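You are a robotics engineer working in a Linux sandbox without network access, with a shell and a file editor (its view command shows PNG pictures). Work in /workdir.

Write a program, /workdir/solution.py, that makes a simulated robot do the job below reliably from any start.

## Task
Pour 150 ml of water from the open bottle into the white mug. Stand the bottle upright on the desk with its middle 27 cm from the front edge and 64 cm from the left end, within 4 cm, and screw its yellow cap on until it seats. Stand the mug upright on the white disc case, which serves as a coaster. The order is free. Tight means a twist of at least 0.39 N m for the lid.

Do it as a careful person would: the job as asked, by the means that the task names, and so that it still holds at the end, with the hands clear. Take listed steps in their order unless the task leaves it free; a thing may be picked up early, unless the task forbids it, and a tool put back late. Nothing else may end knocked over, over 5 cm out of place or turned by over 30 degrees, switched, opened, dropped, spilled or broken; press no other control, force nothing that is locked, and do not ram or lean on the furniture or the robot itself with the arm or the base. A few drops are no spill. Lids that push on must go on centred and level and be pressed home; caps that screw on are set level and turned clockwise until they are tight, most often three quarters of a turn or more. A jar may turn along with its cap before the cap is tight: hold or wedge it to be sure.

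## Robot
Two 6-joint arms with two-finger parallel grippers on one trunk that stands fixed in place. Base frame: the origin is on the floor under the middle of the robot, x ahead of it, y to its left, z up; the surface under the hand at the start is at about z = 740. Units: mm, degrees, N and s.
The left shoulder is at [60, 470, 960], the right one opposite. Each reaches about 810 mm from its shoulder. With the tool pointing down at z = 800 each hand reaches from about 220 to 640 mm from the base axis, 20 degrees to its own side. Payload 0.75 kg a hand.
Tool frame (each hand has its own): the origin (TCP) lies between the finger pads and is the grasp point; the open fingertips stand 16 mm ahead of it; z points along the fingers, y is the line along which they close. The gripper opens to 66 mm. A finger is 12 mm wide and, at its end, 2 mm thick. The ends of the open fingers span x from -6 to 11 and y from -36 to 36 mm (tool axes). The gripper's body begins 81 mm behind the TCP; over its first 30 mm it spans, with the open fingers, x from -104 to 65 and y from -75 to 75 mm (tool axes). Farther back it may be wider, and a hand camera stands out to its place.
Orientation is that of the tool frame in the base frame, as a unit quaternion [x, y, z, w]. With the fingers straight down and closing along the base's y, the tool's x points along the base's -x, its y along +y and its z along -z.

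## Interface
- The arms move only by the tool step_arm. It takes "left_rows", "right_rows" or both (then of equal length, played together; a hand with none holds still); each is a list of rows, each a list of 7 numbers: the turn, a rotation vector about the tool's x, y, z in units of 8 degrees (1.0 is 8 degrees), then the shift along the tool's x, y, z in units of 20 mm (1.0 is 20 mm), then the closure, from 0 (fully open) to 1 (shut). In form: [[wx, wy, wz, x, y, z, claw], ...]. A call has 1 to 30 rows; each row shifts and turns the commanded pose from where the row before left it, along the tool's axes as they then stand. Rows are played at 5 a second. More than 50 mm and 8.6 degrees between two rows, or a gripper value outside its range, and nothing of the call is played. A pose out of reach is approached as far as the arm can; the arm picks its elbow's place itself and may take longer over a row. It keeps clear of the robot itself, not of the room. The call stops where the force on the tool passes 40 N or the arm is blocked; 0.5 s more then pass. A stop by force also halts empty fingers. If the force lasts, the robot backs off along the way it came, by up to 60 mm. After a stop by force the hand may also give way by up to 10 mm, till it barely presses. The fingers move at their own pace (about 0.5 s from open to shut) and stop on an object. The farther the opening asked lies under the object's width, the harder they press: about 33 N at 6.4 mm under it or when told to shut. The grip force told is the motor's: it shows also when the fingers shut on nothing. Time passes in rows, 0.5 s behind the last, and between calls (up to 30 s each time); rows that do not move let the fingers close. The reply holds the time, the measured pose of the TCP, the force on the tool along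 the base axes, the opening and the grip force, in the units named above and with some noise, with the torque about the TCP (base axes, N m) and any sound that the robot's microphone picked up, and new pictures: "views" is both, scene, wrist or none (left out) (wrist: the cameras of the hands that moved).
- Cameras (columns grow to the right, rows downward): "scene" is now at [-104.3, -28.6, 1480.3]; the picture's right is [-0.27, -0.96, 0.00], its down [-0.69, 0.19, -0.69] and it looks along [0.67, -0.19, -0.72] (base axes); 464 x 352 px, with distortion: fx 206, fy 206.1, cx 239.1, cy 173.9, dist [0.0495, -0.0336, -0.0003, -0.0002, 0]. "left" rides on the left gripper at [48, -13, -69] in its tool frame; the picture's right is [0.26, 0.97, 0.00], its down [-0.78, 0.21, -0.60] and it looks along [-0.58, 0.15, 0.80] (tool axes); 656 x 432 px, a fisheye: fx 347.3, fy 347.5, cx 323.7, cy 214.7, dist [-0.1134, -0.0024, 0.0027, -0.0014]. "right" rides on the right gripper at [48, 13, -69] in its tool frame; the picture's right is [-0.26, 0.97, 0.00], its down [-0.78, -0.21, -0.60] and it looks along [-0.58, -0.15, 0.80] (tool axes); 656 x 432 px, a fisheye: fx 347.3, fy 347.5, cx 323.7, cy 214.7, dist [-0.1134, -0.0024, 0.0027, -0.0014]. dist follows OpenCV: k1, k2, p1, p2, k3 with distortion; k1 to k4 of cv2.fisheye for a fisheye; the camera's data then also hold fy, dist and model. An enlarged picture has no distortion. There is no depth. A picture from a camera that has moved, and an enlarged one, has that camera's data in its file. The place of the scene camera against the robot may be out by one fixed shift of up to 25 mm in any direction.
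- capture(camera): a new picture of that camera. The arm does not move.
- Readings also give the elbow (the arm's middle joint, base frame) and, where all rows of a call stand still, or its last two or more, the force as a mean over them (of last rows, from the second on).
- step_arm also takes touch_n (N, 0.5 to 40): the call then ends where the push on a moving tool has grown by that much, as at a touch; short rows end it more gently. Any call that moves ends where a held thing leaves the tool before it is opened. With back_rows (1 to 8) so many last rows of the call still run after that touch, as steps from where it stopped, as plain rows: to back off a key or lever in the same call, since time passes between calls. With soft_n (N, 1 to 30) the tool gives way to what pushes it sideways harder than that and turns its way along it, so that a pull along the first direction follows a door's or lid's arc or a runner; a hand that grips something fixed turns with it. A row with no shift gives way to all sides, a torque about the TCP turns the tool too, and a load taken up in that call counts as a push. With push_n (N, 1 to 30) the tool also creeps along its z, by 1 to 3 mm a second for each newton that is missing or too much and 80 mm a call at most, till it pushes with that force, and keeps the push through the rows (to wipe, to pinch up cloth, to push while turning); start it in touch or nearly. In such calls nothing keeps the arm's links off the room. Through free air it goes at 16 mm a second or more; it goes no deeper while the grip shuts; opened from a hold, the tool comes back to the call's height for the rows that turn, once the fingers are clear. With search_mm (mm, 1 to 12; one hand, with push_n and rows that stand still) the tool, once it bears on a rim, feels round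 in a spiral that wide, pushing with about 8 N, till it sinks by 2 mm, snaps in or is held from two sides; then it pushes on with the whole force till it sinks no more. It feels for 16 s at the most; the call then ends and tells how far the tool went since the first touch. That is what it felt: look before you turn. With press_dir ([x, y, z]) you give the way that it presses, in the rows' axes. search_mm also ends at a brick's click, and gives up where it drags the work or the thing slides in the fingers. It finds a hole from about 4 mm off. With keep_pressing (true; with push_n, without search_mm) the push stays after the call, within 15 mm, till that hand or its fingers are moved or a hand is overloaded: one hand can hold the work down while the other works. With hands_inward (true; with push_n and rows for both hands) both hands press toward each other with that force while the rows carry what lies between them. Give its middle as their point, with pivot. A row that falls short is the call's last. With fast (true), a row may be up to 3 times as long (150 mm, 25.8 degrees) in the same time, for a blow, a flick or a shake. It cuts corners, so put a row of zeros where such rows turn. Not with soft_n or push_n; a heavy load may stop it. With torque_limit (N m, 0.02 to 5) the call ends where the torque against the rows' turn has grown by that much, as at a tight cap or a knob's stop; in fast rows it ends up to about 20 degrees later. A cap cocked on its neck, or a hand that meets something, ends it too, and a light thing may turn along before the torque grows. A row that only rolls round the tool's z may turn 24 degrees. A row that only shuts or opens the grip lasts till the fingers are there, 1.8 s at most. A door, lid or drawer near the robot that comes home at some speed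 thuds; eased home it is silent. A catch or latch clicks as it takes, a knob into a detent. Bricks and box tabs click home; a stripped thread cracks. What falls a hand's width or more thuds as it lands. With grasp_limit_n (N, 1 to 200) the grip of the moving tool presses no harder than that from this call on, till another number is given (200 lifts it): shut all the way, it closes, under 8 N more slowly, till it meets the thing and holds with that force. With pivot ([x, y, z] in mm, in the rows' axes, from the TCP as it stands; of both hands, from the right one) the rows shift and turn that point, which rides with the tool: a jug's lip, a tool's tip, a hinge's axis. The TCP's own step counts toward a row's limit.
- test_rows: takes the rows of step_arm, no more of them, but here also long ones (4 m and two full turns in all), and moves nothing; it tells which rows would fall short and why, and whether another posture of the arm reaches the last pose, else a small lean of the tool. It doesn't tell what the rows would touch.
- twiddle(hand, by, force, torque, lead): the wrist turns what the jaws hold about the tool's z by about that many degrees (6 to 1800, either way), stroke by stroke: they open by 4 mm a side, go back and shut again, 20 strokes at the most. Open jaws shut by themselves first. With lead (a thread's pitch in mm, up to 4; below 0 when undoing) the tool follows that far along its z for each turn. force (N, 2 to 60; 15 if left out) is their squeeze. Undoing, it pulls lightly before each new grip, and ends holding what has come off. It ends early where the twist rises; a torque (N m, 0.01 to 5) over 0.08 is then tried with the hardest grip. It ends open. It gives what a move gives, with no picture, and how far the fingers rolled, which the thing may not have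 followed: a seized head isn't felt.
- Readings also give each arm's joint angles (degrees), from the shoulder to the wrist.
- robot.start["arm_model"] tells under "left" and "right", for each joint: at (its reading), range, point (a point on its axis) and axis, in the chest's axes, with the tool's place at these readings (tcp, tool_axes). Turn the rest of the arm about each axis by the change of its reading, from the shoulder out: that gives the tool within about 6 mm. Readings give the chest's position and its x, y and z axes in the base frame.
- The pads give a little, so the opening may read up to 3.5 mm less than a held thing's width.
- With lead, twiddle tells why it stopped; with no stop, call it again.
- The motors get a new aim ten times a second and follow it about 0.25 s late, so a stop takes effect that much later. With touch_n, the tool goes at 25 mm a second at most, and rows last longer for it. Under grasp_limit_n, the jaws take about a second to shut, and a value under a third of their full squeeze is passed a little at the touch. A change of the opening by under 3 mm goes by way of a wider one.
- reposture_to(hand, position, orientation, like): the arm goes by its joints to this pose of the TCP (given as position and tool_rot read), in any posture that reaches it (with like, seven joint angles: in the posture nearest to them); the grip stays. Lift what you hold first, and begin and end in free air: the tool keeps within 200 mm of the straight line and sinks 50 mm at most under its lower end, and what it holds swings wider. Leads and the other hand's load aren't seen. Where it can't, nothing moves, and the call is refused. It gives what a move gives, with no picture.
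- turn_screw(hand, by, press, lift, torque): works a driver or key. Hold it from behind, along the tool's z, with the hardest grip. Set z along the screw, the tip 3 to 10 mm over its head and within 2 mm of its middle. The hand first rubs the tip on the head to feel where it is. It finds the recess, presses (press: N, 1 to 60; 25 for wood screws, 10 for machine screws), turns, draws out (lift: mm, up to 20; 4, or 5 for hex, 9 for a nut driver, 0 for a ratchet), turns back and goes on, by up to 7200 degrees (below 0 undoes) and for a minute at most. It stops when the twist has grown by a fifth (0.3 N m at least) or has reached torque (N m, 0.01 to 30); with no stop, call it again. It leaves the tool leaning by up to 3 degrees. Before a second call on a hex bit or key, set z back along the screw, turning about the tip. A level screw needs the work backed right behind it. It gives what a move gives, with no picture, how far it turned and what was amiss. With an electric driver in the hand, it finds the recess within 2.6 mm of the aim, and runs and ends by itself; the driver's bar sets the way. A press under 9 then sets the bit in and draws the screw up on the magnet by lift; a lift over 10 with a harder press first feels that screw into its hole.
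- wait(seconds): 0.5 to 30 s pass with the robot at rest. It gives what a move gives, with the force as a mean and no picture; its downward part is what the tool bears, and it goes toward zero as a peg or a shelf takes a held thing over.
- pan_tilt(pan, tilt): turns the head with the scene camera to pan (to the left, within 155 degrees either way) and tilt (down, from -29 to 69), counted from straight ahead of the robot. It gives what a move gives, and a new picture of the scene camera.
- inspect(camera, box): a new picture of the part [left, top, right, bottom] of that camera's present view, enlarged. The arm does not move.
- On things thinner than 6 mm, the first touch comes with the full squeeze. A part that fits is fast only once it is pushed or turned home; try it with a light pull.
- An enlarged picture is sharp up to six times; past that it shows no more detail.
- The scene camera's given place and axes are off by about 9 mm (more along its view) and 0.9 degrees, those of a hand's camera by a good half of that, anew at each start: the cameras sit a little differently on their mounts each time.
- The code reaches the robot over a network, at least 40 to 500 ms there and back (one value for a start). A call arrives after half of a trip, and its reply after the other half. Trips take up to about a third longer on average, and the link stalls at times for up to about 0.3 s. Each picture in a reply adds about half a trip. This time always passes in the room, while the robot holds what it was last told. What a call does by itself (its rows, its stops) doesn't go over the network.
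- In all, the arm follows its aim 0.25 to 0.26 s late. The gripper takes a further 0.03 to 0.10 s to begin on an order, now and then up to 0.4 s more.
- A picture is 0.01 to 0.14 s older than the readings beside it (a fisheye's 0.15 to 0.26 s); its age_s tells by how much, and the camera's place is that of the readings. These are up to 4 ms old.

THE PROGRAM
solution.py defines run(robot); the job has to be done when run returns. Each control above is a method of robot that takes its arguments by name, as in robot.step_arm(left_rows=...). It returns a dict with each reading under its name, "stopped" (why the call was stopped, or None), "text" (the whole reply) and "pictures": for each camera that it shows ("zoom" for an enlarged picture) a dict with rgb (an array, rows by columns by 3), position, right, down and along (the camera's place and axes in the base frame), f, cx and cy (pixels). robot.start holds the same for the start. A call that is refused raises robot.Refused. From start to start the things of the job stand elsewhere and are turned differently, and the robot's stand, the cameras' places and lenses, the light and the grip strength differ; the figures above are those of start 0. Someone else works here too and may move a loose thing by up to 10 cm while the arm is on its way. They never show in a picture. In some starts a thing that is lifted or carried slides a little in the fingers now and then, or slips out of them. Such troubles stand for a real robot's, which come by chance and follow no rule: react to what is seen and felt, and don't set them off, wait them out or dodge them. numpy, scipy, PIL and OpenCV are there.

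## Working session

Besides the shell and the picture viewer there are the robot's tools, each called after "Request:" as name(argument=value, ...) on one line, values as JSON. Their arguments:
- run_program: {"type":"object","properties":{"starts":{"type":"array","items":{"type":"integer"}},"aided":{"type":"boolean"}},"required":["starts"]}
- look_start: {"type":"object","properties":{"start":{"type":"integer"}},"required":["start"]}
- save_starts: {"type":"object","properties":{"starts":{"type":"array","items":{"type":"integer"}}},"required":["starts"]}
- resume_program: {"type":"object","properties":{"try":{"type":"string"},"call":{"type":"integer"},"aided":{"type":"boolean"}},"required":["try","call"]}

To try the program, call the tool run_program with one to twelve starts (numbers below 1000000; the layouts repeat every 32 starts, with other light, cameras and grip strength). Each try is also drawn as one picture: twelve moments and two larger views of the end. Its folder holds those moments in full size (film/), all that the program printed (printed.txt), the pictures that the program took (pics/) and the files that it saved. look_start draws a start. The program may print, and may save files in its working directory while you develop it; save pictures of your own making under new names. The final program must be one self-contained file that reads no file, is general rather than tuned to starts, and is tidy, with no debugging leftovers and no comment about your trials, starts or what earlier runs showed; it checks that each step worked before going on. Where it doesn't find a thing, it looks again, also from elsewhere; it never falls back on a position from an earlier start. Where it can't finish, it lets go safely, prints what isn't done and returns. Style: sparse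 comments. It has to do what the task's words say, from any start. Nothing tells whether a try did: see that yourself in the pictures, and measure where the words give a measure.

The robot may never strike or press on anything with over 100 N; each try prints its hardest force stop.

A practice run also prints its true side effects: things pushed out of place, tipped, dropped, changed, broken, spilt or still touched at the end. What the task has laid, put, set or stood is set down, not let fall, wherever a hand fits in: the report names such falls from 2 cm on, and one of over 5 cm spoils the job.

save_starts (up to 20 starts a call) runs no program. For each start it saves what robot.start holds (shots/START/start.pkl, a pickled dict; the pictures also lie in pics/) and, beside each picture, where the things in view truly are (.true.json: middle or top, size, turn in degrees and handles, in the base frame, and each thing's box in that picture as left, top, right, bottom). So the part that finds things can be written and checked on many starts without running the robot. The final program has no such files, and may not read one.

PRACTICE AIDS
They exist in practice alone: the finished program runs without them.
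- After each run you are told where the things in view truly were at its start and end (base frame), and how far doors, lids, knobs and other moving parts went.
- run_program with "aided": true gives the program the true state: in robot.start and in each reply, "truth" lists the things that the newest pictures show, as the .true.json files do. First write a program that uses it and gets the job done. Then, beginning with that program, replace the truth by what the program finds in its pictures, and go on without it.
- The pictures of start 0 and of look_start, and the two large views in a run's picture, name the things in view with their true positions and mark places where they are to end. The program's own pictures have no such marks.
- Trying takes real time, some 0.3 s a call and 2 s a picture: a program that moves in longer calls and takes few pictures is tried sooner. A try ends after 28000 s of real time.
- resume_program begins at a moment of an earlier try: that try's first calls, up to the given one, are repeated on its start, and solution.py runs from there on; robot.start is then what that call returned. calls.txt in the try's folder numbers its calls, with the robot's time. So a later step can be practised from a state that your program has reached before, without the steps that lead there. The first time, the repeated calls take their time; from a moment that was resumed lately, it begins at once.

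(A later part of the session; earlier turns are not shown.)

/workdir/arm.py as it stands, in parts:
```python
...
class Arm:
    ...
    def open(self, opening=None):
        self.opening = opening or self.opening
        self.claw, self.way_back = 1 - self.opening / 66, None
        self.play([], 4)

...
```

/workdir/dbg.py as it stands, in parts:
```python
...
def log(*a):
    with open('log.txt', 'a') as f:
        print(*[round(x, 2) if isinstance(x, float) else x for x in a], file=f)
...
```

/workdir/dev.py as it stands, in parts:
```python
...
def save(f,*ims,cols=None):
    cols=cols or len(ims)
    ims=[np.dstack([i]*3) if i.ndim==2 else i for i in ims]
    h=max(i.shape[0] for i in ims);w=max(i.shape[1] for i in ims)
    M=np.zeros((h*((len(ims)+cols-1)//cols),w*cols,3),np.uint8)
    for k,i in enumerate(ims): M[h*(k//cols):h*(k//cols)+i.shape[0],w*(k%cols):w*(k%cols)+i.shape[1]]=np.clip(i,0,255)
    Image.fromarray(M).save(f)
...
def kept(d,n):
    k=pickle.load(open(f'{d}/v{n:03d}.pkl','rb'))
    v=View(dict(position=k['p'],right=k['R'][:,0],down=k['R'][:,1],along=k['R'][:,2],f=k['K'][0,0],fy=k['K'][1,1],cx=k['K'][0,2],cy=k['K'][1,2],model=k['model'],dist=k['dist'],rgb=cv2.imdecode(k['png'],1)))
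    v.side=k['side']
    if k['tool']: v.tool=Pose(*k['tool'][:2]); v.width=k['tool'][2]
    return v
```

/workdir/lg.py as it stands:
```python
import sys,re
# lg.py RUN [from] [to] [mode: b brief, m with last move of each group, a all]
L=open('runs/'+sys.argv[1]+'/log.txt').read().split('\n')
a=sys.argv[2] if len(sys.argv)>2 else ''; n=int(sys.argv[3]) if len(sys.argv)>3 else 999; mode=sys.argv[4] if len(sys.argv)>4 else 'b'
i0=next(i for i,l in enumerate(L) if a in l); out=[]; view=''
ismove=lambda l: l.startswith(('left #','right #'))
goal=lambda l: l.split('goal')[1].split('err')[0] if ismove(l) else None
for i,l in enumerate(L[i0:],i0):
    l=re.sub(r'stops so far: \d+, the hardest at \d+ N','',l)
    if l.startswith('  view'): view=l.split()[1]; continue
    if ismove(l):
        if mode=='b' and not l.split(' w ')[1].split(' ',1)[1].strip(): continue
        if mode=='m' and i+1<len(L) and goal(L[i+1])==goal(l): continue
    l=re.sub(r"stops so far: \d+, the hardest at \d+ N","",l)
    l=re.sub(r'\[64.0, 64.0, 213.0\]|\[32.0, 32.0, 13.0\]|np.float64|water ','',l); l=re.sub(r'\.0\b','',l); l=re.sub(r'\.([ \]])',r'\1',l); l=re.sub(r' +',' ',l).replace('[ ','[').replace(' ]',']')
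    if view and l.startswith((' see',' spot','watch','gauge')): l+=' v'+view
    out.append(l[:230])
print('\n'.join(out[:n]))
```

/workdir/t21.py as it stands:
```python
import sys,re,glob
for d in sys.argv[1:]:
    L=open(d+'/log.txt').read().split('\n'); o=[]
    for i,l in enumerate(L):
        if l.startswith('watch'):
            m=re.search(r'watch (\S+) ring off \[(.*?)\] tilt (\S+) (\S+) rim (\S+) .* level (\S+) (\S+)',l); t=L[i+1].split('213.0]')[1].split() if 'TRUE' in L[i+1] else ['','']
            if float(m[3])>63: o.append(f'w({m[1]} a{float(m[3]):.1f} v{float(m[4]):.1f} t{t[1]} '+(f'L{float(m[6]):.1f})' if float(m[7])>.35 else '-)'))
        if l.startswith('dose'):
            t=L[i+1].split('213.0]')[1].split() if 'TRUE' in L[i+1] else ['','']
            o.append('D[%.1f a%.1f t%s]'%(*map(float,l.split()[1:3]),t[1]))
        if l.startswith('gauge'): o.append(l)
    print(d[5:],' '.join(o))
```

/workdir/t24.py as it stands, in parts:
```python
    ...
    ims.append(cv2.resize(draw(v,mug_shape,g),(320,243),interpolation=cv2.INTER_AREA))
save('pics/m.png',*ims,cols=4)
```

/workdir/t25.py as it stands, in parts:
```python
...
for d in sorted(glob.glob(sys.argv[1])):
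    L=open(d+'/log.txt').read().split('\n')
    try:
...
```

```bash
cd /workdir
python3 t21.py runs/022_start{4,8,27,13,10,17,20}; python3 lg.py 022_start4 "MISSED there is too" 60 m | grep -v "TRUE \(lid\|mug\)" | sed 's/ q \[.*\] w/ w/' | cut -c1-150 | head -24
```

```text
022_start4 w(0.43 a68.6 v72.3 t71 L36.1) D[81.0 a79.7 t82] w(0.49 a68.9 v72.7 t71 -) D[82.0 a80.8 t83] w(0.47 a68.8 v72.7 t71 -) D[83.0 a81.9 t84] w(0.47 a68.8 v72.4 t71 -) gauge 35.48 1.0
022_start8 w(0.34 a72.2 v69.4 t67 -) D[83.9 a86.4 t81] w(0.36 a72.5 v69.3 t67 -) D[84.9 a87.6 t82] w(0.36 a72.7 v69.5 t67 -) D[85.9 a88.8 t83] w(0.34 a72.8 v69.6 t68 -) gauge 32.45 1.0 w(0.24 a73.9 v72.8 t69 L32.5) D[80.5 a84.7 t80] w(0.27 a74.1 v72.9 t70 L32.5) D[81.4 a85.8 t81] w(0.25 a74.2 v73.5 t70 L32.7) D[82.3 a86.3 t82] w(0.24 a74.2 v73.4 t70 L32.6) D[83.2 a87.4 t83] w(0.25 a74.3 v73.5 t70 L32.8) D[84.1 a88.3 t84] w(0.24 a74.4 v72.9 t70 L35.4) D[84.8 a88.7 t84] w(0.25 a74.3 v73.3 t70 L37.7) D[85.1 a89.4 t85] w(0.29 a74.0 v71.3 t69 L41.2) gauge 40.95 1.0
022_start27 w(0.44 a71.3 v72.3 t71 -) D[81.0 a82.5 t82] w(0.47 a71.9 v72.5 t71 -) D[82.0 a83.5 t83] w(0.47 a71.9 v72.7 t71 -) D[83.0 a84.7 t84] w(0.45 a71.9 v72.6 t72 -) gauge 36.76 1.0 w(0.51 a69.9 v69.9 t70 L36.5) D[83.4 a83.7 t83] w(0.49 a70.1 v70.2 t70 L36.5) D[83.9 a84.0 t84] w(0.5 a70.4 v70.6 t70 L36.6) D[84.3 a84.8 t84] w(0.48 a70.4 v70.7 t70 L39.1) D[84.5 a84.8 t84] w(0.52 a70.3 v70.6 t70 L40.1) D[84.6 a85.3 t85] w(0.49 a70.4 v70.4 t70 L41.4) gauge 41.59 1.0
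022_start13 w(0.55 a68.5 v67.8 t69 -) D[85.5 a84.4 t85] w(0.58 a68.9 v68.3 t69 L38.3) D[85.8 a84.8 t86] w(0.58 a68.9 v68.5 t70 L44.4) gauge 45.78 1.0
022_start10 
022_start17 w(0.57 a71.0 v69.9 t69 -) D[83.4 a84.4 t83] w(0.55 a71.2 v70.0 t70 -) D[84.4 a85.5 t84] w(0.56 a71.0 v69.8 t70 L34.7) D[85.1 a86.4 t85] w(0.57 a71.4 v70.3 t70 L40.7) D[85.2 a86.4 t85] w(0.55 a71.5 v70.2 t70 L41.4) gauge 41.28 1.0
022_start20 w(0.49 a69.3 v70.8 t70 -) D[82.5 a81.7 t83] w(0.5 a69.6 v71.1 t70 -) D[83.5 a82.9 t84] w(0.49 a69.5 v71.2 t70 L33.0) D[84.4 a83.7 t85] w(0.5 a69.7 v71.4 t71 L39.4) D[84.5 a83.8 t85] w(0.5 a69.5 v71.2 t70 L40.3) D[84.6 a83.9 t85] w(0.51 a69.5 v71.3 t70 L40.8) gauge 40.99 0.97
MISSED there is too little in the mug
 TRUE bottle [329, -31, 846] -6 0 [740, 953]
===== pour
 spot bottle [327.5 -28.4 758.4] 0.47 v68
 spot mug [537.6 4.8 777.2] 0.83 v69
 spot cap [316.4 -199.8 745.2] 0.84 v70
place [321.2 -27.2 762.8] [-70 90 0]
right #191 t 314.8 goal [515.5 -405.9 1059.9] err [1.9 1.1 -14.8] [-0.1 1.9 0.1] F [10 1 -6] w 66.1 
right #192 t 318 goal [311.5 -119.2 1058.3] err [0.5 -1.8 -4.7] [-0.7 0.6 -0.7] F [-10 -4 1] w 66.1 
 spot bottle [327.2 -27.8 758.8] 0.44 v71
 spot mug [537.1 4.9 777.8] 0.85 v72
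right #195 t 322.1 goal [311.4 -113.8 863.2] err [-2.8 -3 -5] [-0.6 0.9 -0.3] F [-6 -5 8] w 66.1 
 see bottle [304.7 -22.4 742.6] [-1.3 -0.6] 0.78 in tool [-106.1 9 74.1] v73
right #197 t 325.2 goal [303 -83.1 859.5] err [-2.3 -2.9 -2.8] [-0.7 0.7 -0] F [-5 -7 7] w 66.1 
 see bottle [306.6 -22.1 742.5] [-1.5 -0.5] 0.74 in tool [-101.1 -2.6 45.3] v74
right #200 t 331.2 goal [302.1 -23 914.9] err [-1.5 0.3 -2.6] [-0.4 0.2 0.4] F [-8 -8 5] w 66.1 
right #201 t 334 goal [303 -22.8 882.9] err [0.9 0.1 -3.3] [-0.5 0.4 0] F [-5 -5 7] w 66.1 
 see bottle [311 -22 740.5] [-1.8 -0.2] 0.64 in tool [-65.8 -1.6 -11.7] v75
right #206 t 343.3 goal [307.8 -22 842.9] err [1.2 1 -2.3] [-0.1 -0.1 0.2] F [-6 -4 6] w 57.4 
 see bottle [312.9 -17.7 740.9] [-1.7 -1.7] 0.51 in tool [-103.8 -1.1 -20.5] v76
 spot bottle [333.1 -28.6 756.1] 0.39 v77
bias right [-15.3 10.6 -21.8]
 TRUE bottle [332, -31, 847] -6 0 [740, 953]
right #212 t 349.4 goal [307.8 -22 867.9] err [0.8 0.4 -6.5] [-0.4 0.3 -0.1] F [10 8 -16] w 57.4 
```

```bash
cd /workdir && python3 lg.py 022_start10 "bias right [-" 200 a | awk '/===== pour/{p++} p>=1' | awk '/bias right/{q=1} q' | grep -v "TRUE \(lid\|mug\)" | cut -c1-150 | head -42
```

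```text
Traceback (most recent call last):
  File "/workdir/lg.py", line 5, in <module>
    i0=next(i for i,l in enumerate(L) if a in l); out=[]; view=''
StopIteration
```

```bash
cd /workdir && cat > lg.py <<'E'
import sys,re
# lg.py RUN 'from1>>from2' nlines [mode: b brief, m with last move of each group, a all] [back]
L=open('runs/'+sys.argv[1]+'/log.txt').read().split('\n')
n=int(sys.argv[3]); mode=sys.argv[4] if len(sys.argv)>4 else 'b'; i0=-1
for a in sys.argv[2].split('>>'): i0=next(i for i,l in enumerate(L) if a in l and i>i0)
i0-=int(sys.argv[5]) if len(sys.argv)>5 else 0
out=[]; view=''
ismove=lambda l: l.startswith(('left #','right #'))
goal=lambda l: l.split('goal')[1].split('err')[0] if ismove(l) else None
for i,l in enumerate(L[i0:],i0):
    l=re.sub(r'stops so far: \d+, the hardest at \d+ N','',l)
    if l.startswith('  view'): view=l.split()[1]; continue
    if ismove(l):
        said=l.split(' w ')[1].split(' ',1)[1].strip()
        if mode=='b' and not said: continue
        if mode=='m' and not said and i+1<len(L) and goal(L[i+1])==goal(l): continue
        l=re.sub(r' t \S+ goal','',l).replace('right #','R').replace('left #','L')
    l=re.sub(r'\[64.0, 64.0, 213.0\]|\[32.0, 32.0, 13.0\]|\[116.0, 78.0, 95.0\]|np.float64|water (?=b)|\[\[.*|\(the readings are.*','',l); l=re.sub(r'\.0\b','',l); l=re.sub(r'\.([ \]])',r'\1',l); l=re.sub(r' +',' ',l).replace('[ ','[').replace(' ]',']')
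    l=re.sub(r'-?\d{3,}\.\d',lambda m:'%.0f'%float(m[0]),l)
    if view and l.startswith((' see',' spot','watch','gauge')): l+=' v'+view
    out.append(l[:170])
print('\n'.join(out[:n]))
E
python3 lg.py 022_start4 "MISSED there is too>>bias right" 22 m; echo; python3 lg.py 022_start10 "===== pour>>bias right" 40 a
```

```text
bias right [-15.3 10.6 -21.8]
 TRUE bottle [332, -31, 847] -6 0 [740, 953]
R212 [308 -22 868] err [0.8 0.4 -6.5] [-0.4 0.3 -0.1] F [10 8 -16] q [45 36 118 -52 -63 19] w 57.4 
 see bottle [312 -18.5 762] [-1.3 -1.5] 0.49 in tool [-104 -1.2 -20.6] v78
R214 [428 129 865] err [2.9 0.6 9.8] [0.9 -1.3 0.2] F [-7 -16 8] q [65 54 71 47 -34 -39] w 55.4 
 see bottle [426 129 776] [0.9 -0.7] 0.11 in tool [-105 -6.1 -22.2] v79
MISSED the right hand's camera lost sight of the bottle
 TRUE bottle [436, 113, 848] -62 5 [739, 957]
 TRUE mug [557, -13, 798] -55 0 [750, 845] 
 TRUE lid [310, -200, 746] -90 0 [740, 753]
R217 [428 129 865] err [2.9 0.8 9.8] [0.9 -1.4 0.2] F [-6 -15 7] q [65 54 71 47 -34 -39] w 55.4 
R219 [428 129 865] err [-0.4 2.9 9.2] [1.2 -0.9 0.4] F [6 14 1] q [62 53 75 26 -30 -23] w 55.4 
R223 [396 115 865] err [2.5 -0.4 8] [0.4 -0.9 -0.2] F [10 10 6] q [61 48 86 8 -33 -9] w 55.5 
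R226 [367 92.7 865] err [-3.5 2.6 6.8] [1.2 0.7 0.7] F [3 8 9] q [60 44 96 -10 -39 6] w 55.4 
R227 [341 62.1 865] err [2.5 0.9 5.9] [1.3 0.2 -0] F [7 14 9] q [56 40 104 -25 -46 13] w 55.4 
R228 [322 24.2 865] err [3.3 0.9 7] [1.3 0 -0.3] F [7 12 10] q [52 37 112 -39 -54 17] w 55.4 
R232 [311 -19.6 865] err [-1 1.2 0.8] [0 -0.7 -0.2] F [11 -0 10] q [46 35 118 -53 -60 19] w 55.4 
R235 [308 -22 868] err [-5.2 1.6 -2.5] [-0.7 0.2 0.3] F [8 2 9] q [46 35 119 -52 -62 19] w 55.4 
R236 [303 -20.4 865] err [-10.6 0.3 -6.7] [-1.1 1.8 0.9] F [2 1 4] q [47 35 120 -53 -62 20] w 65.9 
R237 [303 -20.4 945] err [-11.6 1 -26.6] [-2.8 3.5 1.1] F [4 3 -10] q [47 24 120 -59 -55 33] w 65.9 
R238 [303 -20.4 1055] err [-4.9 5.2 -30.9] [-3.5 3.9 1.2] F [-1 3 -8] q [46 14 118 -60 -56 44] w 65.9 
R239 [516 -406 1060] err [3.1 2.4 -14.1] [-0.1 1.7 0.3] F [14 2 -7] q [8 -2 136 -0 -43 0] w 65.9 

bias right [32.5 -4.6 7.2]
 TRUE bottle [395, -67, 847] 64 0 [740, 953]
R131 [416 -79.1 871] err [-1.5 -1.2 -24] [-1.6 2 0] F [10 6 -18] q [32 39 114 -53 -61 23] w 58.9 
R132 [416 -79.1 871] err [-1.1 -0.8 -20] [-1.3 1.6 0.2] F [6 5 -16] q [32 39 114 -53 -61 23] w 58.9 
R133 [416 -79.1 871] err [1.5 0.3 -9.7] [-0.2 -0.1 -0.2] F [9 5 -15] q [32 38 114 -52 -62 22] w 58.9 
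R134 [416 -79.1 871] err [1 0.6 -2.2] [0.2 -0.1 -0.1] F [10 6 -18] q [32 37 114 -53 -62 22] w 58.9 
 see bottle [419 -73.5 766] [-1.2 -2.3] 0.49 in tool [-102 0.5 -18.4] v56
R136 [456 147 869] err [2.8 -0.7 3.1] [0.3 -1 0.2] F [-9 -20 5] q [62 59 62 40 -27 -34] w 58.9 
 see bottle [463 148 770] [-1.8 -0.6] 0.51 in tool [-102 0.7 -18.3] v57
 TRUE bottle [442, 160, 880] 29 3 [771, 988]
 spot mug [534 45.9 742] 0.81 v58
R140 [469 133 881] err [1 0.6 -13.4] [-0.9 -0.7 0.4] F [6 12 -8] q [57 59 66 6 -30 53] w 59 
R141 [469 133 881] err [1.8 -2.8 -18.5] [-1.2 0.2 -0.4] F [14 18 -15] q [57 59 67 7 -30 52] w 59 
R142 [469 133 881] err [-0.6 -1.4 -18.5] [-1.2 0.4 -0.4] F [11 15 -19] q [57 59 67 8 -30 52] w 59 
R143 [469 133 881] err [-2.4 0.1 -17.5] [-1 0.5 0.3] F [7 12 -18] q [57 59 67 7 -30 53] w 59 
R144 [469 133 881] err [-0.8 -0.6 -16.5] [-0.9 0.6 -0.1] F [5 7 -20] q [57 59 67 7 -30 53] w 59 
watch 0.48 ring off [6.8 11.1 0] tilt 57.53 57.14 rim 0.64 [1.3 -0.1 -1.7] level 27.96 0.04 v59
 TRUE bottle [452, 145, 868] 38 56 [776, 960]
R147 [472 113 880] err [-2.3 16 -20.5] [-8.7 -6.6 0.4] F [-8 -14 2] q [56 59 68 6 -31 56] w 59 | stopped in row 3 (right hand): the force on the tool passed its limit at 
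JOLT
R148 [472 113 880] err [-5.2 0.1 -39.1] [-3 1.7 0.3] F [13 22 -21] q [55 59 73 1 -35 69] w 59 
R149 [472 113 880] err [-2.1 -1.4 -33.1] [-1.7 1 -0.1] F [6 10 -18] q [55 59 73 1 -36 69] w 59 
R150 [472 113 880] err [-1.2 -1 -29.4] [-0.7 0.8 0.1] F [3 6 -18] q [55 59 72 1 -37 70] w 59 
R151 [472 113 880] err [0.3 -0.7 -27] [-0.5 0.6 -0] F [5 6 -20] q [55 59 72 1 -37 70] w 59 
R152 [472 113 880] err [0.2 -0.6 -27.1] [-0.9 0.3 0] F [-1 -2 -1] q [55 59 72 1 -37 70] w 59 | stopped in row 3 (right hand): the force on the tool passed its limit at 40
MISSED the right arm stopped: stopped in row 3 (right hand): the force on the tool passed its limit at 40 N 
 TRUE bottle [450, 129, 853] 40 69 [778, 928]
 TRUE mug [541, 30, 798] -94 0 [750, 845] 
 TRUE lid [310, -150, 746] -90 0 [740, 753]
R154 [472 113 880] err [-3.1 -4.8 -39.3] [-2.6 1.4 0.1] F [13 20 -22] q [55 59 74 1 -36 70] w 59 
R155 [472 113 880] err [-2.5 -3.5 -34.7] [-2 1.1 0.2] F [2 1 -14] q [55 59 73 1 -36 70] w 59 
R156 [472 113 880] err [1.8 0.4 -22.9] [-0.4 0.5 -0.4] F [1 -1 -13] q [55 59 72 2 -36 70] w 59 
R157 [472 113 880] err [0.9 1.5 -22] [-0.6 0.1 0.2] F [7 9 -18] q [55 58 72 1 -36 70] w 59 
R158 [472 113 880] err [-0.3 0.4 -25] [-1 0.1 0.2] F [-1 -2 -0] q [55 58 72 1 -36 69] w 59 | stopped in row 3 (right hand): the force on the tool passed its limit at 40 N
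JOLT
R159 [472 113 880] err [-2.9 -5.2 -37.9] [-2.7 1.3 -0] F [12 18 -21] q [55 58 74 1 -36 69] w 59 
R160 [472 113 880] err [-1.1 -2.9 -32] [-1.8 1.2 -0.2] F [2 -0 -14] q [55 58 73 1 -36 69] w 59 
R161 [472 113 880] err [-0.8 1.2 -22.8] [-0.6 0.5 0.3] F [0 -0 -12] q [55 58 72 0 -36 70] w 59 
R162 [472 113 880] err [0.3 0.6 -21.7] [-0.4 0.5 0.1] F [6 9 -19] q [55 58 72 1 -36 70] w 59 
R163 [472 113 880] err [0.2 0.7 -22.2] [-0.6 0.4 0.1] F [-1 -1 -2] q [55 58 72 1 -36 70] w 59 | stopped in row 3 (right hand): the force on the tool passed its limit at 4
```

```bash
cd /workdir && cat > t26.py <<'E'
from dev import *
import re,sys
ims=[]
for a in sys.argv[1:]:
    d,k=a.split(':'); d='runs/'+d
    L=open(d+'/log.txt').read().split('\n')
    i=[j for j,l in enumerate(L) if l.startswith('watch')][int(k)]
    n=int(L[i-1].split()[1]); v=kept(d,n); print(a,n,L[i])
    im=np.clip(v.rgb*(190/np.percentile(v.rgb,85)),0,255).astype(np.uint8); cv2.putText(im,a,(4,16),0,.5,(255,0,0),1); ims.append(im)
save('pics/m.png',*ims,cols=3)
E
python3 t26.py 022_start4:1 022_start4:4 022_start27:4 022_start27:6 022_start8:4 022_start8:6
```

```text
022_start4:1 60 watch 0.43 ring off [-17.7  -1.2   0. ] tilt 68.62 72.3 rim 0.42 [-0.2  0.   0.8] level 36.11 0.37
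022_start4:4 63 watch 0.47 ring off [-17.9  -1.1   0. ] tilt 68.83 72.44 rim 0.39 [ 0.7  0.7 -0.2] level 46.05 0.19
022_start27:4 63 watch 0.45 ring off [-13.1   2.3   0. ] tilt 71.9 72.59 rim 0.53 [ 0.2  0.3 -0. ] level 37.22 0.34
022_start27:6 82 watch 0.51 ring off [-8.6 -0.1  0. ] tilt 69.92 69.94 rim 0.65 [-2.   0.4  1.8] level 36.48 1.0
022_start8:4 59 watch 0.34 ring off [17.7 22.2  0. ] tilt 72.81 69.58 rim 0.6 [-3.7 -0.1  4.3] level 33.25 0.22
022_start8:6 78 watch 0.24 ring off [21.5 26.8  0. ] tilt 73.89 72.84 rim 0.67 [-3.9  0.2  4.3] level 32.51 0.97
```

View /workdir/pics/m.png

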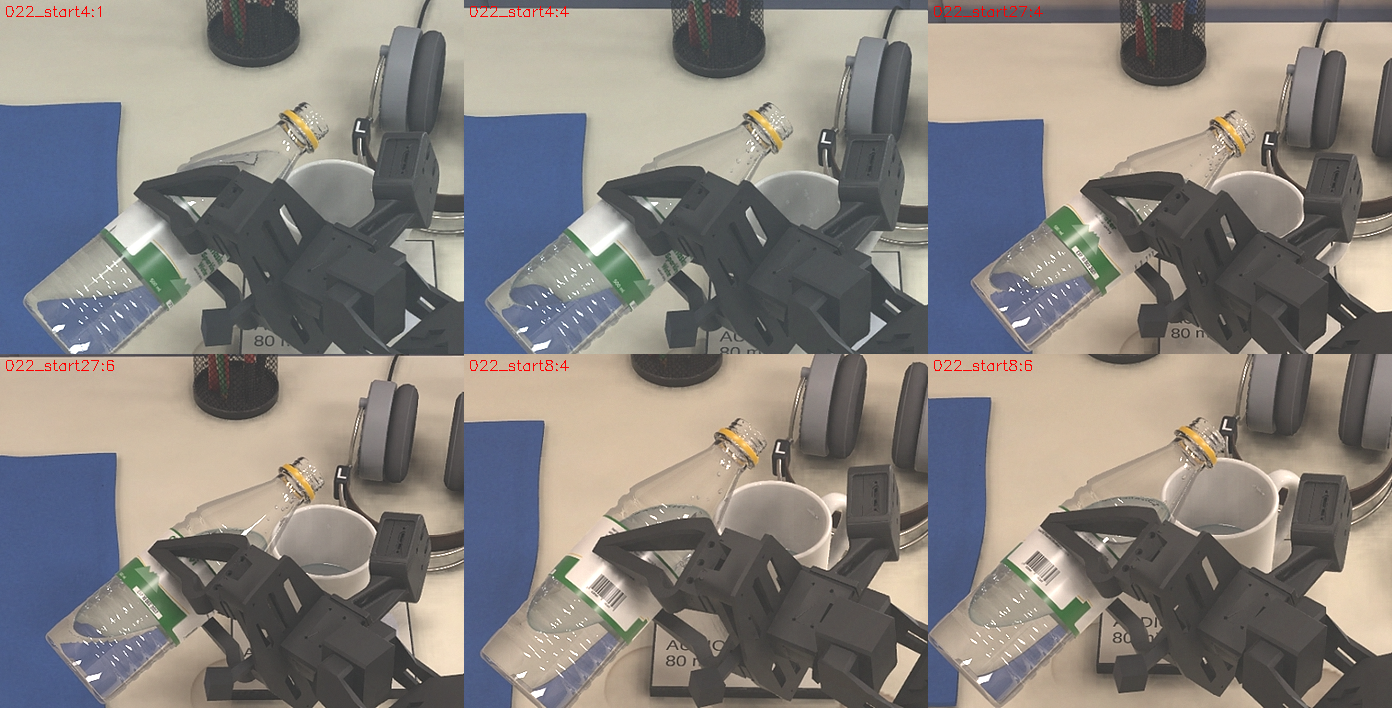

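```bash
cd /workdir && python3 lg.py 022_start8 "rim [" 32 a | grep -v "TRUE bottle"; echo; python3 lg.py 022_start24 "cap rooms" 16 b; echo;  python3 lg.py 022_start17 "MISSED" 16 a 14; python3 lg.py 022_start8 "MISSED" 6 b 8
```

```text
rim [-4.4 -0.3 17.3] [-4.5 -0.4 17.5]
 see bottle's neck [300 -22.3 744] [1.2 -1] 0.61 in tool [-10.2 -1.2 58.5] v109
R332 [309 -25.2 1002] err [-0.4 -0.6 -7.4] [-0.8 0.4 0] F [16 25 6] q [60 33 55 2 93 -151] w 30.1 
R333 [309 -25.2 1002] err [-0.8 -1 -6] [-0.8 0.5 0] F [6 10 -4] q [60 32 55 2 93 -151] w 30.1 
R334 [309 -25.2 1002] err [-0.1 -0.4 -2.2] [-0.5 0.1 0.1] F [-2 -3 -10] q [60 32 54 1 94 -151] w 30.1 
 TRUE lid [308, -20, 985] -76 3 [977, 993]
 see bottle's neck [300 -22.4 744] [1.2 -1.1] 0.67 in tool [-2.4 -0.5 53.8] v110
R337 [308 -25.2 986] err [0.2 0.7 1.7] [0 -0.1 -0] F [16 25 6] q [60 32 57 2 90 -151] w 30.1 
 TRUE lid [309, -19, 973] -76 3 [965, 980]
 see bottle's neck [302 -22.9 744] [1.3 -1.1] 0.67 in tool [-2.4 1.3 41.8] v111
R340 [310 -25.5 977] err [-0.6 0.8 2.7] [0 -0.1 0.1] F [13 25 5] q [60 32 59 2 89 -151] w 30.1 
R341 [310 -25.5 977] err [-0 0.7 1.3] [0.3 -0.1 0.1] F [13 24 5] q [60 32 59 2 88 -151] w 30.1 
 TRUE lid [310, -20, 963] -76 3 [956, 971]
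 see bottle's neck [302 -22.7 744] [1.3 -1.2] 0.6 in tool [-2.4 1.1 32.2] v112
R344 [310 -25.5 965] err [-0.1 -0.1 13.3] [0.3 -0.1 -0] F [10 18 3] q [60 32 59 2 88 -152] w 30.1 
R345 [310 -25.5 965] err [0.3 -0.1 12] [0.3 -0.2 0.1] F [13 24 5] q [60 32 60 2 88 -152] w 30.1 
R346 [310 -25.5 965] err [-0 -0.2 10.5] [0.4 -0.1 -0] F [10 17 3] q [60 32 60 2 88 -152] w 30.1 
R347 [310 -25.5 965] err [-0 -0.3 10] [0.4 -0.1 -0] F [12 20 6] q [60 32 60 2 88 -152] w 30.1 
R348 [310 -25.5 965] err [0.3 -0.2 9.4] [0.4 -0.2 0.1] F [1 -0 -3] q [60 32 61 2 87 -152] w 30.1 
R349 [310 -25.5 965] err [0.3 0 9.3] [0.5 -0.3 0.1] F [11 17 6] q [60 32 61 2 87 -152] w 30.1 
R350 [310 -25.5 965] err [0.5 0 9.2] [0.6 -0.4 0.1] F [-3 -5 -0] q [60 31 61 2 87 -152] w 30.1 
R351 [310 -25.5 965] err [0.6 0.3 9] [0.7 -0.4 0.1] F [12 19 11] q [60 31 61 2 87 -152] w 30.1 
R352 [310 -25.5 965] err [0.3 0.3 8.9] [0.7 -0.5 -0.2] F [2 4 3] q [60 31 61 1 87 -151] w 30.1 
R353 [310 -25.5 965] err [0.1 0.3 8.9] [0.7 -0.4 -0.2] F [10 16 13] q [60 31 61 1 87 -151] w 30.1 
R354 [310 -25.5 965] err [-0 0 8.6] [0.7 -0.4 -0.2] F [2 6 9] q [60 31 61 1 87 -151] w 30.1 
R355 [310 -25.5 965] err [-0.5 -0.2 8.6] [0.5 -0.5 0.1] F [-2 -4 6] q [60 31 61 1 87 -151] w 30.1 
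R356 [310 -25.5 965] err [-0.6 -0.1 8.9] [0.5 -0.4 0.1] F [-7 -11 3] q [60 31 61 1 87 -151] w 30.1 
R357 [310 -25.5 965] err [-0.6 -0.1 8.8] [0.5 -0.4 0.1] F [-1 0 11] q [60 31 61 1 87 -151] w 30.1 
R358 [310 -25.5 965] err [-0.4 0.3 8.6] [0.6 -0.4 0.1] F [-8 -11 7] q [60 31 61 1 87 -151] w 30.1 

cap rooms -90 [2 -3 13 20 12 20 20 20 20 20]
 spot cap [331 -204 731] 0.86 v83
 see cap [318 -203 741] [-1.5 0.2] 0.85 in tool [34 -13.8 65.6] v84
 see cap [313 -203 736] [-1.6 0.7] 0.89 in tool [-3.9 0.8 43.7] v85
 see cap [311 -200 737] [-1.8 1.2] 0.81 in tool [-4.5 -1.6 19.4] v86
 TRUE lid [309, -200, 747] -90 0 [740, 753]
 see cap [310 -198 737] [-2 1.6] 0.72 in tool [-1 0.1 5.7] v87
 see cap [333 -39 996] [-3.6 1.4] 0.25 in tool [-1.4 -0 6.2] v88
MISSED the right hand's camera lost sight of the cap
 TRUE bottle [323, -41, 847] 140 0 [740, 953]
 TRUE mug [559, -7, 798] -67 0 [750, 845] 
 TRUE lid [326, -38, 1007] -79 2 [999, 1014]
===== close_bottle
 spot bottle [334 -42.2 745] 0.53 v90
 spot mug [562 10.3 756] 0.9 v91
 spot cap [330 -204 731] 0.78 v93

 spot disc case [536 16.2 752] 0.88 v40
pinch ('left', (19), (4), (-38), (-59), (-1), (30))
L85 [364 82.6 878] err [-5.6 5.4 -7] [1 0.9 0.2] F [-8 12 3] q [56 19 107 -20 29 33] w 44.1 
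L86 [364 82.6 878] err [-1.2 0.8 -3.2] [0.4 0.1 0.1] F [-8 10 2] q [56 19 106 -20 29 34] w 44.1 
 see mug [390 112 739] [0.1 -1.5] 0.48 in tool [15.7 37.2 39.1] v41
L88 [367 82.8 831] err [2.2 -3 0.6] [-0.1 -0.1 0] F [-0 -0 6] q [55 25 106 -26 23 39] w 44.1 
L89 [367 82.8 831] err [1 -0.9 -1.7] [0.2 -0 0.2] F [4 -6 3] q [55 25 107 -26 22 39] w 44.1 
L90 [367 82.8 831] err [0.8 -0.7 -2] [0.1 -0.1 0.2] F [2 -4 4] q [55 25 107 -26 22 40] w 5.8 
 TRUE mug [401, 104, 788] -2 0 [740, 835] 
L92 [367 82.8 873] err [-4.5 7.4 -25.7] [2.2 1.7 0.3] F [-1 0 -13] q [55 22 107 -20 28 34] w 5.7 
L93 [367 82.8 873] err [0.4 1.5 -17.5] [1.2 1.1 -0.1] F [-1 1 -12] q [55 22 105 -20 28 33] w 5.7 
L94 [367 82.8 873] err [2.8 -2.2 -2.7] [-0.4 -0.2 0.2] F [2 -2 -5] q [55 20 105 -21 28 34] w 0 
MISSED the left hand lost what it held
 TRUE bottle [388, -116, 846] 93 0 [740, 953]
 TRUE mug [376, 76, 789] -13 3 [739, 839] 
 TRUE lid [310, -200, 746] -90 0 [740, 753]
 spot mug [396 69.1 770] 0.8
 spot disc case [538 -9 760] 0.87 v25
pinch ('left', (19), (5), (-70), (-31), (1), (37))
 see mug [403 58 754] [-2 3] 0.15 in tool [25.1 -39.9 31.7] v26
MISSED the left hand's camera lost sight of the mug
 TRUE bottle [403, -174, 846] -180 0 [740, 953]
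```

```bash
cd /workdir && ls && wc -l lib0.py vis.py per.py dbg.py arm.py job.py && cat mk.sh && cat lib0.py dbg.py
```

```text
__pycache__
arm.py
dbg.py
dev.py
e.py
ed.py
job.py
lg.py
lib0.py
mk.sh
mont.py
old
p1.py
p2.py
p3.py
p4.py
p5.py
per.py
pics
runs
shots
solution.py
start0
summ.py
t13.py
t14.py
t15.py
t16.py
t17.py
t18.py
t19.py
t20.py
t21.py
t22.py
t23.py
t24.py
t25.py
t26.py
t7.py
vis.py
x1.py
  106 lib0.py
  238 vis.py
   98 per.py
   48 dbg.py
  256 arm.py
  571 job.py
 1317 total
cat lib0.py vis.py per.py dbg.py arm.py $@ > solution.py; python3 -m py_compile solution.py; date
from collections import namedtuple
from itertools import product

import cv2
import numpy as np
from scipy.spatial.transform import Rotation as Rot

UP = np.array([0.0, 0.0, 1.0])


class Missed(Exception):
    pass


class Jolted(Missed):
    pass


def check(ok, trouble):
    if not ok:
        raise Missed(trouble)


def unit(v):
    v = np.asarray(v, float)
    return v / np.linalg.norm(v, axis=-1, keepdims=True)


def turn(axis, deg):
    return Rot.from_rotvec(unit(axis) * np.radians(deg)).as_matrix()


def spun(w):
    return Rot.from_rotvec(w, degrees=True).as_matrix()


def rotvec(R):
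    return Rot.from_matrix(R).as_rotvec(degrees=True)


def upright(up):
    return spun(np.degrees(np.cross(UP, up)))


def bearing(v):
    return np.degrees(np.arctan2(v[1], v[0]))


def apart(a, b):
    return np.linalg.norm((np.asarray(a) - b)[..., :2], axis=-1)


def on_level(eye, through, z):
    return eye + (through - eye) * (z - eye[2]) / (through[2] - eye[2])


def attitude(heading, lean, roll=0.0):
    down = np.diag([-1.0, 1.0, -1.0])
    return turn(UP, heading) @ turn([0, 1, 0], -lean) @ down @ turn(UP, roll)


class View:
    def __init__(self, pic):
        self.rgb = pic.get("rgb")
        self.p = np.array(pic["position"], float)
        self.R = Rot.from_matrix(np.array([pic["right"], pic["down"], pic["along"]], float).T).as_matrix()
        self.K = np.array([[pic["f"], 0, pic["cx"]], [0, pic.get("fy", pic["f"]), pic["cy"]], [0, 0, 1.0]])
        self.model = pic.get("model")
        self.dist = np.array(pic.get("dist", np.zeros(5)), float)
        self.cache = {}

    def blurred(self, sigma):
        sigma = round(sigma, 1)
        if sigma not in self.cache:
            if 0 not in self.cache:
                self.cache[0] = channels(self.rgb)
            self.cache[sigma] = cv2.GaussianBlur(self.cache[0], (0, 0), sigma)
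        return self.cache[sigma]

    def shows(self, uv):
        return (uv > 2).all(-1) & (uv < np.array(self.rgb.shape[1::-1]) - 3).all(-1)

    def scale(self, p):
        return np.sqrt(abs(np.linalg.det(self.pixel(p + self.across(p)) - self.pixel(p))))

    def across(self, p):
        z = unit(p - self.p)
        x = unit(np.cross(self.R[:, 1], z))
        return np.array([x, np.cross(z, x)])

    def pixel(self, P):
        P = np.asarray(P, float)
        c = (P.reshape(-1, 3) - self.p) @ self.R
        d = self.dist
        if self.model == "fisheye":
            r = np.maximum(np.hypot(c[:, 0], c[:, 1]), 1e-9)
            t = np.arctan2(r, c[:, 2])
            t2 = np.minimum(t * t, 2.2)
            xy = c[:, :2] * (t * (1 + t2 * (d[0] + t2 * (d[1] + t2 * (d[2] + t2 * d[3])))) / r)[:, None]
        else:
            xy = c[:, :2] / np.maximum(c[:, 2:], 1e-6)
            r2 = np.minimum((xy ** 2).sum(1, keepdims=True), 2.5)
            xy = xy * (1 + r2 * (d[0] + r2 * d[1]))
        return (xy * np.diag(self.K)[:2] + self.K[:2, 2]).reshape(P.shape[:-1] + (2,))




import json, pickle
np.set_printoptions(precision=1, suppress=True, linewidth=250)
_n = [0]
def log(*a):
    with open('log.txt', 'a') as f:
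        print(*[round(x, 2) if isinstance(x, float) else x for x in a], file=f)
def keep(view, arm=None):
    _n[0] += 1
    view.n = _n[0]
    with open('v%03d.pkl' % _n[0], 'wb') as f:
        pickle.dump(dict(png=cv2.imencode('.png', view.rgb)[1], p=view.p, R=view.R, K=view.K, model=view.model, dist=view.dist, side=arm and arm.side, tool=arm and (arm.pose.p, arm.pose.R, arm.width)), f)
    log('  view', _n[0], arm and arm.side)
def true(r):
    return {t['name']: np.array(t['centre']) for t in r['truth'] if 'centre' in t}
import os
class Tape:
    def __init__(s, robot, src=None, upto=0):
        s.robot, s.src, s.upto, s.n = robot, src and '/workdir/runs/' + src, upto, 0
        s.Refused = robot.Refused if robot else KeyError
        os.makedirs('tape', exist_ok=True)
        s.start = s.io('start', lambda: robot.start)
    def io(s, name, f):
        code = lambda r, g: {**r, 'pictures': {k: {**p, 'rgb': g(p['rgb'])} for k, p in (r.get('pictures') or {}).items()}}
        if s.src and s.n <= s.upto:
            was, r = pickle.load(open(f'{s.src}/tape/{s.n:03d}.pkl', 'rb'))
            assert was == name, (s.n, was, name)
            out = code(r, lambda b: cv2.imdecode(b, 1))
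        else:
            out = f(); r = code(out, lambda a: cv2.imencode('.png', a)[1])
        pickle.dump((name, r), open(f'tape/{s.n:03d}.pkl', 'wb'))
        Tape.n = s.n; s.n += 1
        return out
    def __getattr__(s, name):
        return lambda **k: s.io(name, lambda: getattr(s.robot, name)(**k))
def tru(r, *names):
    for t in r.get('truth', []):
        if any(n in t['name'] for n in names): log('   TRUE', *t.values())
def said(r):
    skip=('time_s','left_','right_','chest','head pan','left joints allow','right joints allow')
    return ' | '.join(l for l in r['text'].split('\n') if l.strip() and not l.startswith(skip))
def log_move(a):
    r=a.reply
    log(a.side, '#%d'%getattr(Tape,'n',0), 't', r['time_s'], 'goal', a.goal.p, 'err', a.pose.p - a.goal.p, rotvec(a.pose.R @ a.goal.R.T), 'F', np.array(r[a.side+'_ft_force']).round(), 'q', np.array(r[a.side+'_joint angles'])[[0,1,3,4,5,6]].round(), 'w', a.width, said(r))
def log_true(robot,*names):
    if 'truth' in robot.start: tru(robot.capture(camera='scene'),*names)
TAPE=()
```

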